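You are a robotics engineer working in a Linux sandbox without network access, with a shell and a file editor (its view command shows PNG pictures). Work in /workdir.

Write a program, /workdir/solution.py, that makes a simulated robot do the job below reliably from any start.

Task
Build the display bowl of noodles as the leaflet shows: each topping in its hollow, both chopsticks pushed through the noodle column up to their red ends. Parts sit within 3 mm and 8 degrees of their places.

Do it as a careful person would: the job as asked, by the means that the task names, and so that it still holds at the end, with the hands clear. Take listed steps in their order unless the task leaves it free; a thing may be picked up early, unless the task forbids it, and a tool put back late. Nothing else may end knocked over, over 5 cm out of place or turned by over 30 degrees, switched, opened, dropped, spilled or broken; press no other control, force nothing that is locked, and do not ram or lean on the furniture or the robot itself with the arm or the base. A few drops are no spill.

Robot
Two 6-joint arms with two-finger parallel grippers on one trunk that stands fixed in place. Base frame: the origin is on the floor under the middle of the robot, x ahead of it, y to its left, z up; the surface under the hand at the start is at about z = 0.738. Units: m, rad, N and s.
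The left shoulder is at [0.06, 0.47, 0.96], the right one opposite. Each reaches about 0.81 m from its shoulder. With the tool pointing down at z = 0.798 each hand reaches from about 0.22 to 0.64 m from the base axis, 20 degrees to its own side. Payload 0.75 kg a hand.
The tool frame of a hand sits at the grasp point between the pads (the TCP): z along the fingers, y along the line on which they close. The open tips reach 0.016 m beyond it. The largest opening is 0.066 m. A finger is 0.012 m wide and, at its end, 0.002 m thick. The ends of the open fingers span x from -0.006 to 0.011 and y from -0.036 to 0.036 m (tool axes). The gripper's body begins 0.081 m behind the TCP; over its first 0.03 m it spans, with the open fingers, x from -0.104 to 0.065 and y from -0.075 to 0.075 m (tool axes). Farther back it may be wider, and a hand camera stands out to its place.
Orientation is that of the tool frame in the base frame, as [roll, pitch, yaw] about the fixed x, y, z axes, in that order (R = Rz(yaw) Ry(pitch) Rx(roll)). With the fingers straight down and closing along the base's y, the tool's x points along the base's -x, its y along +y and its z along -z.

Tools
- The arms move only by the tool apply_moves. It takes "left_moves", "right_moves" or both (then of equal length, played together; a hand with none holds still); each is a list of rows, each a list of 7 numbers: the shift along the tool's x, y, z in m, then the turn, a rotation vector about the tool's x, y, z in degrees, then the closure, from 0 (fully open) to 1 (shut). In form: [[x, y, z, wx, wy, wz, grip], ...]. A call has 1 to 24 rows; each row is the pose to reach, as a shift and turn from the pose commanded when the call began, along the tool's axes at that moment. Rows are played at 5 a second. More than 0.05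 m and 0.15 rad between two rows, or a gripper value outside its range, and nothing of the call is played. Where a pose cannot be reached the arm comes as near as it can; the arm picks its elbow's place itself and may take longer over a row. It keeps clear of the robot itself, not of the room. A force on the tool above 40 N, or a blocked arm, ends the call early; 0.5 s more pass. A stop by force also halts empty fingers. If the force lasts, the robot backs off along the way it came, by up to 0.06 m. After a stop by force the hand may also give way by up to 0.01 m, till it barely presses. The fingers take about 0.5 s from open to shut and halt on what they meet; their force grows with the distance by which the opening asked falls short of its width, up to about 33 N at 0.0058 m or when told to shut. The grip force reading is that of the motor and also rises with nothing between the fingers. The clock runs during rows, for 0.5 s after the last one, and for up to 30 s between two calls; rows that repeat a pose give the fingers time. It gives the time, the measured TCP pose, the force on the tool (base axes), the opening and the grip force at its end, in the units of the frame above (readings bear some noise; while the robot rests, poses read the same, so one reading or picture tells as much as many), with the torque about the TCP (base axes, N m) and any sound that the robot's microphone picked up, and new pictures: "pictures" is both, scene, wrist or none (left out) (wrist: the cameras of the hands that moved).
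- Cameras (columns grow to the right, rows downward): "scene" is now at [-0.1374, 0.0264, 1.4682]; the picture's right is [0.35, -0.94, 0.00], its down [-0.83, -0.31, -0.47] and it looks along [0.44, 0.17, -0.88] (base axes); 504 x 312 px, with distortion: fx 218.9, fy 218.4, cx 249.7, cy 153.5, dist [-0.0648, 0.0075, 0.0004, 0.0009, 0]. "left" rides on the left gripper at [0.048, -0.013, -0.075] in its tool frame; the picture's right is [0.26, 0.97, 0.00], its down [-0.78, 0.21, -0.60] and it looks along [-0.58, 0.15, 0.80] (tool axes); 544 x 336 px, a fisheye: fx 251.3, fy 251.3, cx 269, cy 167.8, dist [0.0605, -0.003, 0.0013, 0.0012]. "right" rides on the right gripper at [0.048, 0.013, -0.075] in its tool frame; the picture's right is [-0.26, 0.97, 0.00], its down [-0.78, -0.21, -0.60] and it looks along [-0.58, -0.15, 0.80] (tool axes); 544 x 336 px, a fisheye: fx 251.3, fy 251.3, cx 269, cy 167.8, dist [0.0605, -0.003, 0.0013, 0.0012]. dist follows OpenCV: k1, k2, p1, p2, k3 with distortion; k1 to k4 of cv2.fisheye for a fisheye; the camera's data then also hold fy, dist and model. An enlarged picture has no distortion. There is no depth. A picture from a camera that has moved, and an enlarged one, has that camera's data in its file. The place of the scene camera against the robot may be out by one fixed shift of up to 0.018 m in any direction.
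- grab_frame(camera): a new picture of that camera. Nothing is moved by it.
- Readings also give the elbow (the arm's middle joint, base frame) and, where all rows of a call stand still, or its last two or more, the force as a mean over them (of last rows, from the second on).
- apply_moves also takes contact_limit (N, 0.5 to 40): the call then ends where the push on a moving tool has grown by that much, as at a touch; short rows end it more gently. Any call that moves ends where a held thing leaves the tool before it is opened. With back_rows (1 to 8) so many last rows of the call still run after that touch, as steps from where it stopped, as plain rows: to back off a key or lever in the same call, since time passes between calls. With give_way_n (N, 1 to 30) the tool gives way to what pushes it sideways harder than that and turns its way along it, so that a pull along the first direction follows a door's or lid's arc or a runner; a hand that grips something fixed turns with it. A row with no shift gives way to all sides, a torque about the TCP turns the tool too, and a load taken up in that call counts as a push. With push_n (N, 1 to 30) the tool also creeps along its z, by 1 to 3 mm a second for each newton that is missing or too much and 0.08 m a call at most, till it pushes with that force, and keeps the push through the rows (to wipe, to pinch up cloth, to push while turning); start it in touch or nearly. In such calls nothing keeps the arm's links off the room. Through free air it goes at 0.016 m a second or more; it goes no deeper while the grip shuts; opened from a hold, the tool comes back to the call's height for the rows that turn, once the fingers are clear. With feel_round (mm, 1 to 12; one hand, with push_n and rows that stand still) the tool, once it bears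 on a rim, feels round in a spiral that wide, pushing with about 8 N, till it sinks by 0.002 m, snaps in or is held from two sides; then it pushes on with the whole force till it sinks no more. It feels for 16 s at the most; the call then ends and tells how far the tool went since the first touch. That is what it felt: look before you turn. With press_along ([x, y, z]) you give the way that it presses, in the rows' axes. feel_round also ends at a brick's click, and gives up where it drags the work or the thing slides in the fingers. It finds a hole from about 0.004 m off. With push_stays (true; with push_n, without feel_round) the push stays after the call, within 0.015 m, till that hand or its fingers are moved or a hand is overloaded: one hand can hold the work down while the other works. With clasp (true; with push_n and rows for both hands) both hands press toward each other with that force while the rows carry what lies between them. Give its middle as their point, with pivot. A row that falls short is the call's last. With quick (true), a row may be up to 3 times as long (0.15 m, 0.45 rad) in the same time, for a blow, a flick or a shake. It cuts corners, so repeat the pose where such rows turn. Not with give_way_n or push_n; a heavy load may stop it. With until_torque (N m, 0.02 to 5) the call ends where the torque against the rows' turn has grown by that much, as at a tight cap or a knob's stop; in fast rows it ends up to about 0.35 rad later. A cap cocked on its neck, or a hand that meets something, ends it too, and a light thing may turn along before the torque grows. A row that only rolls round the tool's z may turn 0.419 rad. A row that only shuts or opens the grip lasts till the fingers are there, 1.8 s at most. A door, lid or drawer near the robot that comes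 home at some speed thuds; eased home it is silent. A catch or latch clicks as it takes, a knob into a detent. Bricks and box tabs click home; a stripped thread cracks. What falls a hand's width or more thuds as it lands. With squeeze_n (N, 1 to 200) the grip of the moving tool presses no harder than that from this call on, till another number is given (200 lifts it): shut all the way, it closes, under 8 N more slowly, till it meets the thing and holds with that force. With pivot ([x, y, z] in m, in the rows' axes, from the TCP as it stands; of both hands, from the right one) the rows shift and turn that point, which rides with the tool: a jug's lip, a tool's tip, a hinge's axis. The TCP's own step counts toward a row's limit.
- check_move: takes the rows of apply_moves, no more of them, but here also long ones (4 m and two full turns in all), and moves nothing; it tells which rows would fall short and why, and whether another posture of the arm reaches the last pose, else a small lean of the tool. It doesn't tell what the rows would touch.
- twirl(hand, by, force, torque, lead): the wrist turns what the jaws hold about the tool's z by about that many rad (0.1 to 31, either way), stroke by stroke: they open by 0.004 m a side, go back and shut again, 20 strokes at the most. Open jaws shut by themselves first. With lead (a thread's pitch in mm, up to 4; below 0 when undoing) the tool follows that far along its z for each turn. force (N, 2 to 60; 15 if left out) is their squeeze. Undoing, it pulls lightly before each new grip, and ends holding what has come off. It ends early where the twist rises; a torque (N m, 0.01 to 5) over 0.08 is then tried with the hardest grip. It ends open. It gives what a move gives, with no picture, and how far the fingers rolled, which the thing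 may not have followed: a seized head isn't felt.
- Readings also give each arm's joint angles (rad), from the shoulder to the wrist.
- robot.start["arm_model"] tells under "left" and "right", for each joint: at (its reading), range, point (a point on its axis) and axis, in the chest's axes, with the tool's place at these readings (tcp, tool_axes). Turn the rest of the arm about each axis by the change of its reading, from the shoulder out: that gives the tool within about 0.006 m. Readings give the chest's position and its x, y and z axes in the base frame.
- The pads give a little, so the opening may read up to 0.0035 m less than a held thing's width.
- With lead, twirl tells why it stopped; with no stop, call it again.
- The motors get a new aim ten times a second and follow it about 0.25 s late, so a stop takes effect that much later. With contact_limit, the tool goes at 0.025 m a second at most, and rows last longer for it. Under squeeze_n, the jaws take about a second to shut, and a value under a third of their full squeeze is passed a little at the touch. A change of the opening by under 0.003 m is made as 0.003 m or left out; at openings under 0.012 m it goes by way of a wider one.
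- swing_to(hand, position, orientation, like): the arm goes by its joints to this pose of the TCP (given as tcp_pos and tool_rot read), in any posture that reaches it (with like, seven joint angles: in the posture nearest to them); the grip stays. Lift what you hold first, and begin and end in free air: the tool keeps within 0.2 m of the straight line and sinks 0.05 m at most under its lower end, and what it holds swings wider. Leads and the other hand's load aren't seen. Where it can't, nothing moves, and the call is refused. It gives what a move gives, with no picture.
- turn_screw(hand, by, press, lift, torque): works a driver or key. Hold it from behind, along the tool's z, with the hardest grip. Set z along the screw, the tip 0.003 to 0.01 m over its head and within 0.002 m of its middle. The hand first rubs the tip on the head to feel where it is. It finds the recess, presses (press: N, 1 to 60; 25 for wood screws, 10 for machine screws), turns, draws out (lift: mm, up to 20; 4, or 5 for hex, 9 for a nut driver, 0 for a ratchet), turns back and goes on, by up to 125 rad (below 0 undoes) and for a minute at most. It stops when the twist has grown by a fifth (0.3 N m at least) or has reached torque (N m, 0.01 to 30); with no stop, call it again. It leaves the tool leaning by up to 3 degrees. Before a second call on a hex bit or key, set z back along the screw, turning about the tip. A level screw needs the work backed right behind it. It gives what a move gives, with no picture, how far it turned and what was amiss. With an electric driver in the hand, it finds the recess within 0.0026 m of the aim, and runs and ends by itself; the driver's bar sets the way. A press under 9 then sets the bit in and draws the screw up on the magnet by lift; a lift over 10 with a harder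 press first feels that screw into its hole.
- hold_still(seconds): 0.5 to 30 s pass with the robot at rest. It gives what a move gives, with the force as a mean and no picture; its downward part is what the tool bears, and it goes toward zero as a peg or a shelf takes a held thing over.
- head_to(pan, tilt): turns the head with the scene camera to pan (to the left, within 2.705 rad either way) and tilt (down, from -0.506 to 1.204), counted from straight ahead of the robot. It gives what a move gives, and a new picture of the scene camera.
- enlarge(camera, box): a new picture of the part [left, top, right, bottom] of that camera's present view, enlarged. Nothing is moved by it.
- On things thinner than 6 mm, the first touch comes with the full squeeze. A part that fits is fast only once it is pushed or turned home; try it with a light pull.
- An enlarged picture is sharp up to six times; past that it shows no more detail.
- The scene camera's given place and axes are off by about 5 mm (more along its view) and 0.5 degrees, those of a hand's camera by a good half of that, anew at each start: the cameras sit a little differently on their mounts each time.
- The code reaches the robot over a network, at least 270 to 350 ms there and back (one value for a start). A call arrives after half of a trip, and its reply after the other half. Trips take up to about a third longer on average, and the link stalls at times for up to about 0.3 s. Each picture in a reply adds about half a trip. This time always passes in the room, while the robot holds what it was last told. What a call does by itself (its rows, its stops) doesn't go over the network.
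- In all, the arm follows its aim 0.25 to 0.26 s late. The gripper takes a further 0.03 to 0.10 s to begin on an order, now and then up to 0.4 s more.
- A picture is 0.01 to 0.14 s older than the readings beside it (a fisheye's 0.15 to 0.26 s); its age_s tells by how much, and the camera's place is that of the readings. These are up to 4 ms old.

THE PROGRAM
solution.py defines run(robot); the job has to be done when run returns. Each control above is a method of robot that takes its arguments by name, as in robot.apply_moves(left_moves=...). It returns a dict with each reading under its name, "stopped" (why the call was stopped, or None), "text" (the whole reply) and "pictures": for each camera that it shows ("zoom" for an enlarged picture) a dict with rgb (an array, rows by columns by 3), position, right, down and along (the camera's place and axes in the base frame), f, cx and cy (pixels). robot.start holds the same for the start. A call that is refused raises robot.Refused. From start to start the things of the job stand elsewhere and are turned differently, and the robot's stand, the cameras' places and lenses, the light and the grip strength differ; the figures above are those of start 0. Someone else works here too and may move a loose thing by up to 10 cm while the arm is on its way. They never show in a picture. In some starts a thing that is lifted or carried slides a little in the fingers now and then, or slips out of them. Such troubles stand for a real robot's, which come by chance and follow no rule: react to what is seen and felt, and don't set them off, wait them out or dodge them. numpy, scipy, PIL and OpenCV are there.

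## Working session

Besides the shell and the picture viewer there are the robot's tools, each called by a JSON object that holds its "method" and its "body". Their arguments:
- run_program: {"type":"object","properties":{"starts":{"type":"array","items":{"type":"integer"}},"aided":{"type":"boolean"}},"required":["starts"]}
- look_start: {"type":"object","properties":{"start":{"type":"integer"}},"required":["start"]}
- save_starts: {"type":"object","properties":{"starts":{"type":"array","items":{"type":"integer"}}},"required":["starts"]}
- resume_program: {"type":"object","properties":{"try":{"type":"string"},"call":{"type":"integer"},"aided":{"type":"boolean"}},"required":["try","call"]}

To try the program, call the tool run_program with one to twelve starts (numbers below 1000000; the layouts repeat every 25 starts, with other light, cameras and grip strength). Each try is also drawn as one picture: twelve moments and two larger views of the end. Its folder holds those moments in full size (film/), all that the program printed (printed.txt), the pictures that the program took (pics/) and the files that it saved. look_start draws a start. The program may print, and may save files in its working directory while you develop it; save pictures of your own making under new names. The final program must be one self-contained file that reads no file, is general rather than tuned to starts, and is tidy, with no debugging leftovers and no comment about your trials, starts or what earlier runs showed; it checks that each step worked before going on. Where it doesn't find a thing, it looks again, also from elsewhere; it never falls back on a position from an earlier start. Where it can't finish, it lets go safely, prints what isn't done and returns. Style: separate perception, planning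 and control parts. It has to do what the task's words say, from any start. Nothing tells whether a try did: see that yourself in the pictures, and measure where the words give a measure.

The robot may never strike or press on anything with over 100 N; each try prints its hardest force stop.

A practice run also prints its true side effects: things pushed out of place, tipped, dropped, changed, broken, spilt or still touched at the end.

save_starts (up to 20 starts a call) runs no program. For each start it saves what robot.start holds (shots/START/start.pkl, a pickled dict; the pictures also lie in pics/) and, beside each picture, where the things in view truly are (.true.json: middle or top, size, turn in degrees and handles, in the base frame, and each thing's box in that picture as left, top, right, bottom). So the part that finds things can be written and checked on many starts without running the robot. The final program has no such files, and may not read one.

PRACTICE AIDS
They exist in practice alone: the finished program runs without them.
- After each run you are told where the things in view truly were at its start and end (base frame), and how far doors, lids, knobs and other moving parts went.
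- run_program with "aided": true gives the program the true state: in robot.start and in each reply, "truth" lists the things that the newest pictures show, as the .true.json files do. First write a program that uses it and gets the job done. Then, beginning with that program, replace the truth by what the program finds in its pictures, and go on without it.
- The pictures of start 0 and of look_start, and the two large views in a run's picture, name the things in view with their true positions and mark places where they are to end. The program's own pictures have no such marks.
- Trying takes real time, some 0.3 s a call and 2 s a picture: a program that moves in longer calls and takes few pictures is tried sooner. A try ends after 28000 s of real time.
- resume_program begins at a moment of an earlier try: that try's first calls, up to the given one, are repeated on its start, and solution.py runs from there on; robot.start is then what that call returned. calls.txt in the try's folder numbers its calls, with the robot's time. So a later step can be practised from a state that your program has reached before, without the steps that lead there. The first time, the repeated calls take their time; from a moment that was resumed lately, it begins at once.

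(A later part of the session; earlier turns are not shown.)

{"method": "run_program", "body": {"starts": [20,45,70,69], "aided": true}}

```text
start 20: the program ran to its end; ended at 1531 s after 686 calls; force stops 0; side effects: none; picture: runs/040_start20/film.png
truly, at the start (base frame, m): red display bowl middle [0.477, 0.151, 0.79], turned -85.0 degrees; plastic pork slice middle [0.321, 0.374, 0.756], turned -54.0 degrees; plastic pork slice middle [0.4, 0.492, 0.756], turned 138.0 degrees; plastic pork slice middle [0.291, 0.572, 0.756], turned 25.0 degrees; plastic egg half middle [0.664, 0.118, 0.757], turned -7.0 degrees; plastic egg half middle [0.519, 0.591, 0.757], turned 108.0 degrees; plastic fish cake middle [0.597, 0.382, 0.756], turned -43.0 degrees; plastic fish cake middle [0.682, 0.264, 0.756], turned 63.0 degrees; plastic mushroom middle [0.495, 0.345, 0.758], turned -102.0 degrees; plastic sweetcorn heap middle [0.553, -0.043, 0.756], turned 138.0 degrees; plastic butter cube middle [0.621, -0.013, 0.756], turned 171.0 degrees; plastic spring onion heap middle [0.463, -0.182, 0.756], turned 35.0 degrees; plastic bamboo shoot middle [0.347, -0.283, 0.756], turned 110.0 degrees; plastic bamboo shoot middle [0.687, -0.101, 0.756], turned 104.0 degrees; plastic seaweed sheet middle [0.687, 0.358, 0.786], turned -88.0 degrees; plastic seaweed sheet middle [0.684, 0.438, 0.786], turned -88.0 degrees
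truly, at the end (base frame, m): red display bowl middle [0.369, 0.027, 0.79], turned -83.0 degrees; plastic pork slice middle [0.305, 0.086, 0.822], turned -69.0 degrees; plastic pork slice middle [0.282, 0.025, 0.822], turned 63.0 degrees; plastic pork slice middle [0.364, 0.114, 0.822], turned -43.0 degrees; plastic egg half middle [0.305, -0.03, 0.823], turned 42.0 degrees; plastic egg half middle [0.348, -0.056, 0.823], turned 76.0 degrees; plastic fish cake middle [0.342, 0.004, 0.822], turned -99.0 degrees; plastic fish cake middle [0.338, 0.049, 0.822], turned 36.0 degrees; plastic mushroom middle [0.421, 0.099, 0.824], turned -145.0 degrees; plastic sweetcorn heap middle [0.406, -0.053, 0.822], turned 25.0 degrees; plastic butter cube middle [0.406, -0.052, 0.833], turned -156.0 degrees; plastic spring onion heap middle [0.437, -0.016, 0.822], turned 57.0 degrees; plastic bamboo shoot middle [0.424, 0.056, 0.822], turned -173.0 degrees; plastic bamboo shoot middle [0.428, 0.026, 0.822], turned 7.0 degrees; plastic seaweed sheet middle [0.461, 0.066, 0.834], turned -67.0 degrees; plastic seaweed sheet middle [0.468, 0.012, 0.834], turned -99.0 degrees
Looking again: the butter cube cannot be taken as it lies.; Looking again: the butter cube cannot be taken as it lies.; Looking again: the chopstick is not where it was.; Done: all parts sit in their places.;  calls 686 t 1531.2 real 2639

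start 45: the program ran to its end; ended at 1635 s after 744 calls; force stops 0; side effects: none; picture: runs/040_start45/film.png
truly, at the start (base frame, m): red display bowl middle [0.477, 0.151, 0.79], turned -85.0 degrees; plastic pork slice middle [0.321, 0.374, 0.756], turned -54.0 degrees; plastic pork slice middle [0.4, 0.492, 0.756], turned 138.0 degrees; plastic pork slice middle [0.29, 0.572, 0.756], turned 25.0 degrees; plastic egg half middle [0.664, 0.118, 0.757], turned -7.0 degrees; plastic egg half middle [0.519, 0.591, 0.757], turned 108.0 degrees; plastic fish cake middle [0.597, 0.383, 0.756], turned -43.0 degrees; plastic fish cake middle [0.682, 0.264, 0.756], turned 63.0 degrees; plastic mushroom middle [0.495, 0.345, 0.758], turned -102.0 degrees; plastic sweetcorn heap middle [0.553, -0.043, 0.756], turned 138.0 degrees; plastic spring onion heap middle [0.463, -0.182, 0.756], turned 35.0 degrees; plastic bamboo shoot middle [0.347, -0.283, 0.756], turned 110.0 degrees; plastic bamboo shoot middle [0.688, -0.1, 0.756], turned 104.0 degrees; plastic seaweed sheet middle [0.687, 0.358, 0.786], turned -88.0 degrees; plastic seaweed sheet middle [0.684, 0.438, 0.786], turned -88.0 degrees; plastic noodle column middle [0.449, -0.05, 0.813], turned 113.0 degrees
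truly, at the end (base frame, m): red display bowl middle [0.371, 0.031, 0.79], turned -77.0 degrees; plastic pork slice middle [0.301, 0.083, 0.822], turned 116.0 degrees; plastic pork slice middle [0.285, 0.019, 0.822], turned 70.0 degrees; plastic pork slice middle [0.357, 0.116, 0.822], turned 98.0 degrees; plastic egg half middle [0.314, -0.034, 0.823], turned 48.0 degrees; plastic egg half middle [0.36, -0.055, 0.823], turned 82.0 degrees; plastic fish cake middle [0.338, 0.049, 0.822], turned -92.0 degrees; plastic fish cake middle [0.347, 0.004, 0.822], turned -3.0 degrees; plastic mushroom middle [0.415, 0.108, 0.824], turned -139.0 degrees; plastic sweetcorn heap middle [0.417, -0.045, 0.822], turned 30.0 degrees; plastic butter cube middle [0.417, -0.045, 0.833], turned 120.0 degrees; plastic spring onion heap middle [0.444, -0.005, 0.822], turned -117.0 degrees; plastic bamboo shoot middle [0.423, 0.066, 0.822], turned -168.0 degrees; plastic seaweed sheet middle [0.46, 0.08, 0.834], turned -61.0 degrees; plastic seaweed sheet middle [0.471, 0.026, 0.834], turned -93.0 degrees; plastic noodle column middle [0.379, 0.033, 0.865], turned 103.0 degrees
Looking again: the fingers did not get the rim.; Looking again: the butter cube cannot be taken as it lies.; Looking again: the butter cube cannot be taken as it lies.; Done: all parts sit in their places.;  calls 744 t 1634.8 real 2723

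start 70: the program ran to its end; ended at 3008 s after 1148 calls; force stops 0; side effects: none; picture: runs/040_start70/film.png
truly, at the start (base frame, m): red display bowl middle [0.477, 0.151, 0.79], turned -85.0 degrees; plastic pork slice middle [0.321, 0.374, 0.756], turned -54.0 degrees; plastic pork slice middle [0.4, 0.492, 0.756], turned 138.0 degrees; plastic pork slice middle [0.291, 0.572, 0.756], turned 25.0 degrees; plastic egg half middle [0.519, 0.591, 0.757], turned 108.0 degrees; plastic fish cake middle [0.597, 0.382, 0.756], turned -43.0 degrees; plastic fish cake middle [0.682, 0.264, 0.756], turned 63.0 degrees; plastic mushroom middle [0.495, 0.345, 0.758], turned -102.0 degrees; plastic sweetcorn heap middle [0.553, -0.043, 0.756], turned 138.0 degrees; plastic butter cube middle [0.621, -0.013, 0.756], turned 171.0 degrees; plastic spring onion heap middle [0.463, -0.182, 0.756], turned 35.0 degrees; plastic bamboo shoot middle [0.347, -0.283, 0.756], turned 110.0 degrees; plastic bamboo shoot middle [0.687, -0.101, 0.756], turned 104.0 degrees; plastic seaweed sheet middle [0.687, 0.358, 0.786], turned -88.0 degrees; plastic seaweed sheet middle [0.684, 0.438, 0.786], turned -88.0 degrees; plastic noodle column middle [0.449, -0.05, 0.813], turned 113.0 degrees
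truly, at the end (base frame, m): red display bowl middle [0.356, 0.036, 0.79], turned -80.0 degrees; plastic pork slice middle [0.269, 0.03, 0.822], turned -158.0 degrees; plastic pork slice middle [0.289, 0.091, 0.822], turned 114.0 degrees; plastic pork slice middle [0.347, 0.122, 0.822], turned -130.0 degrees; plastic egg half middle [0.295, -0.025, 0.823], turned 45.0 degrees; plastic egg half middle [0.339, -0.048, 0.823], turned 79.0 degrees; plastic fish cake middle [0.33, 0.011, 0.822], turned -118.0 degrees; plastic fish cake middle [0.324, 0.056, 0.822], turned 39.0 degrees; plastic mushroom middle [0.405, 0.11, 0.824], turned -142.0 degrees; plastic sweetcorn heap middle [0.396, -0.043, 0.822], turned 27.0 degrees; plastic butter cube middle [0.69, -0.01, 0.756], turned -117.0 degrees; plastic spring onion heap middle [0.426, -0.005, 0.822], turned 149.0 degrees; plastic bamboo shoot middle [0.409, 0.068, 0.822], turned 10.0 degrees; plastic bamboo shoot middle [0.414, 0.038, 0.822], turned -169.0 degrees; plastic seaweed sheet middle [0.687, 0.358, 0.786], turned -88.0 degrees; plastic seaweed sheet middle [0.684, 0.438, 0.786], turned -88.0 degrees
Looking again: the butter cube cannot be taken as it lies.; Looking again: the butter cube cannot be taken as it lies.; Looking again: the butter cube cannot be taken as it lies.; Looking again: the butter cube cannot be taken as it lies.; Stopped: the parts do not stay in their places.; Not done: seaweed sheet, seaweed sheet, noodle column, butter cube, chopstick, chopstick.;  calls 1148 t 3008.0 real 4630

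start 69: the program ran to its end; ended at 1511 s after 710 calls; force stops 1, the hardest at 40 N; side effects: none; picture: runs/040_start69/film.png
truly, at the start (base frame, m): red display bowl middle [0.415, 0.16, 0.78], turned -86.0 degrees; plastic pork slice middle [0.225, 0.516, 0.745], turned -86.0 degrees; plastic pork slice middle [0.236, 0.38, 0.745], turned 88.0 degrees; plastic pork slice middle [0.244, 0.653, 0.745], turned 23.0 degrees; plastic egg half middle [0.32, 0.482, 0.746], turned -44.0 degrees; plastic egg half middle [0.4, 0.631, 0.746], turned -3.0 degrees; plastic fish cake middle [0.216, 0.222, 0.745], turned -43.0 degrees; plastic fish cake middle [0.583, 0.262, 0.745], turned 6.0 degrees; plastic mushroom middle [0.392, 0.555, 0.748], turned 71.0 degrees; plastic sweetcorn heap middle [0.222, 0.148, 0.745], turned 149.0 degrees; plastic spring onion heap middle [0.319, -0.169, 0.745], turned 149.0 degrees; plastic bamboo shoot middle [0.247, -0.065, 0.746], turned -12.0 degrees; plastic bamboo shoot middle [0.334, -0.047, 0.746], turned -19.0 degrees; plastic seaweed sheet middle [0.477, 0.403, 0.775], turned -97.0 degrees; plastic seaweed sheet middle [0.486, 0.483, 0.775], turned -97.0 degrees; plastic noodle column middle [0.43, -0.319, 0.803], turned -149.0 degrees
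truly, at the end (base frame, m): red display bowl middle [0.329, 0.095, 0.78], turned -65.0 degrees; plastic pork slice middle [0.297, 0.176, 0.811], turned 151.0 degrees; plastic pork slice middle [0.25, 0.132, 0.811], turned 36.0 degrees; plastic pork slice middle [0.246, 0.068, 0.811], turned -9.0 degrees; plastic egg half middle [0.286, 0.021, 0.812], turned 60.0 degrees; plastic egg half middle [0.335, 0.009, 0.812], turned 94.0 degrees; plastic fish cake middle [0.31, 0.065, 0.811], turned -81.0 degrees; plastic fish cake middle [0.293, 0.107, 0.811], turned 8.0 degrees; plastic mushroom middle [0.356, 0.18, 0.814], turned 8.0 degrees; plastic sweetcorn heap middle [0.389, 0.029, 0.811], turned 42.0 degrees; plastic butter cube middle [0.389, 0.028, 0.822], turned -48.0 degrees; plastic spring onion heap middle [0.407, 0.075, 0.811], turned 75.0 degrees; plastic bamboo shoot middle [0.384, 0.112, 0.812], turned -155.0 degrees; plastic bamboo shoot middle [0.372, 0.14, 0.812], turned 25.0 degrees; plastic seaweed sheet middle [0.403, 0.161, 0.823], turned 131.0 degrees; plastic seaweed sheet middle [0.428, 0.111, 0.823], turned 99.0 degrees
Looking again: right hand out of reach, approached as far as the arm can.; Looking again: stopped in row 3 (right hand): the force on the tool passed its limit at 40 N (the readings are; Done: all parts sit in their places.;  calls 710 t 1510.7 real 2522
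```

```bash
cd /workdir; ls runs | tail -8; cat exp/tr.sh; wc -l runs/040_start70/trace.txt runs/040_start69/trace.txt; cat runs/040_start70/printed.txt | tail -40
```

```text
037_start23
037_start24
037_start69
038_start69
040_start20
040_start45
040_start69
040_start70
#!/bin/sh
# tr.sh run from to [pattern to drop]
awk -v a=$2 -v b=$3 '{ if (match($0,/^\[[0-9]+\]/)) n=substr($0,2,RLENGTH-2)+0; if (n>=a && n<=b) print }' /workdir/runs/$1/trace.txt | grep -v "${4:-ZZZ}" | sed 's/   */ /g' | cut -c1-${5:-125}
  371 runs/040_start70/trace.txt
  395 runs/040_start69/trace.txt
  766 total
Looking again: the butter cube cannot be taken as it lies.; Looking again: the butter cube cannot be taken as it lies.; Looking again: the butter cube cannot be taken as it lies.; Looking again: the butter cube cannot be taken as it lies.; Stopped: the parts do not stay in their places.; Not done: seaweed sheet, seaweed sheet, noodle column, butter cube, chopstick, chopstick.;  calls 1148 t 3008.0 real 4630
```

```bash
cd /workdir; wc -l src/*.py
```

```text
    24 src/00_head.py
   193 src/10_geometry.py
    49 src/15_shape.py
   245 src/20_kit.py
    70 src/25_kinematics.py
    49 src/26_hand.py
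   147 src/28_scene.py
   111 src/30_view.py
   142 src/32_edges.py
   160 src/34_bowl.py
   254 src/36_table.py
   142 src/37_fallen.py
   258 src/38_eyes.py
    77 src/39_calibration.py
   136 src/40_room.py
   306 src/42_transfers.py
    89 src/44_strokes.py
    52 src/46_entries.py
   158 src/50_arm.py
   410 src/55_hands.py
   155 src/60_job.py
    14 src/90_run.py
  3241 total
```

```bash
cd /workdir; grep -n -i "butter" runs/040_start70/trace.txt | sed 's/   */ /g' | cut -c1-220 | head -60
```

```text
187:Looking again: the butter cube cannot be taken as it lies.
196:[475] MOVE butter cube right (620.4 -21.1) [15] t=1038.6 [384, 187]
197:[478] standing butter cube 0.85 (-0.6 -1.3 -0.5 0.0 -0.0 -4.0)
198:Looking again: the fingers did not get the butter cube.
201:[501] EXAMINE butter cube (689.2 -17.8 764.8) [384, 378]
203:Looking again: the butter cube cannot be taken as it lies.
206:Looking again: the butter cube cannot be taken as it lies.
209:Looking again: the butter cube cannot be taken as it lies.
212:[545] EXAMINE butter cube (689.4 -12.8 768.5) [384, 270]
214:Looking again: the butter cube cannot be taken as it lies.
217:[565] EXAMINE butter cube (686.6 -13.3 769.8) [384, 270]
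219:Looking again: the butter cube cannot be taken as it lies.
222:[587] EXAMINE butter cube (690.0 -19.7 764.9) [384, 271]
224:Looking again: the butter cube cannot be taken as it lies.
227:[606] EXAMINE butter cube (689.4 -17.8 765.3) [384, 271]
229:Looking again: the butter cube cannot be taken as it lies.
232:[625] EXAMINE butter cube (689.2 -17.8 766.0) [384, 271]
234:Looking again: the butter cube cannot be taken as it lies.
237:[644] EXAMINE butter cube (688.2 -18.1 765.5) [384, 272]
239:Looking again: the butter cube cannot be taken as it lies.
242:[663] EXAMINE butter cube (688.5 -17.8 766.1) [384, 272]
244:Looking again: the butter cube cannot be taken as it lies.
247:[682] EXAMINE butter cube (688.3 -18.1 766.0) [384, 272]
249:Looking again: the butter cube cannot be taken as it lies.
252:[701] EXAMINE butter cube (689.5 -17.6 765.7) [384, 273]
254:Looking again: the butter cube cannot be taken as it lies.
257:[720] EXAMINE butter cube (688.5 -17.4 765.8) [384, 273]
259:Looking again: the butter cube cannot be taken as it lies.
262:[739] EXAMINE butter cube (688.6 -17.6 765.8) [384, 273]
264:Looking again: the butter cube cannot be taken as it lies.
267:[758] EXAMINE butter cube (689.1 -17.3 765.3) [384, 274]
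269:Looking again: the butter cube cannot be taken as it lies.
272:[777] EXAMINE butter cube (689.5 -18.2 766.4) [384, 274]
274:Looking again: the butter cube cannot be taken as it lies.
277:[796] EXAMINE butter cube (689.0 -17.3 765.1) [384, 274]
279:Looking again: the butter cube cannot be taken as it lies.
282:[815] EXAMINE butter cube (688.6 -17.9 765.7) [384, 275]
284:Looking again: the butter cube cannot be taken as it lies.
287:[834] EXAMINE butter cube (688.3 -17.9 766.1) [384, 275]
289:Looking again: the butter cube cannot be taken as it lies.
292:[853] EXAMINE butter cube (688.4 -17.9 766.0) [384, 275]
294:Looking again: the butter cube cannot be taken as it lies.
297:[872] EXAMINE butter cube (689.1 -17.6 765.0) [384, 276]
299:Looking again: the butter cube cannot be taken as it lies.
302:[891] EXAMINE butter cube (689.0 -17.6 764.8) [384, 276]
304:Looking again: the butter cube cannot be taken as it lies.
307:[910] EXAMINE butter cube (688.4 -17.7 765.2) [384, 276]
309:Looking again: the butter cube cannot be taken as it lies.
312:[929] EXAMINE butter cube (689.2 -17.3 765.5) [384, 277]
314:Looking again: the butter cube cannot be taken as it lies.
317:[948] EXAMINE butter cube (688.3 -17.8 765.9) [384, 277]
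319:Looking again: the butter cube cannot be taken as it lies.
322:[967] EXAMINE butter cube (691.0 -17.7 766.5) [384, 277]
324:Looking again: the butter cube cannot be taken as it lies.
327:[988] EXAMINE butter cube (690.0 -19.8 764.8) [384, 278]
329:Looking again: the butter cube cannot be taken as it lies.
332:[1007] EXAMINE butter cube (689.0 -17.2 764.8) [384, 278]
334:Looking again: the butter cube cannot be taken as it lies.
337:[1026] EXAMINE butter cube (689.0 -17.8 765.3) [384, 278]
339:Looking again: the butter cube cannot be taken as it lies.
```

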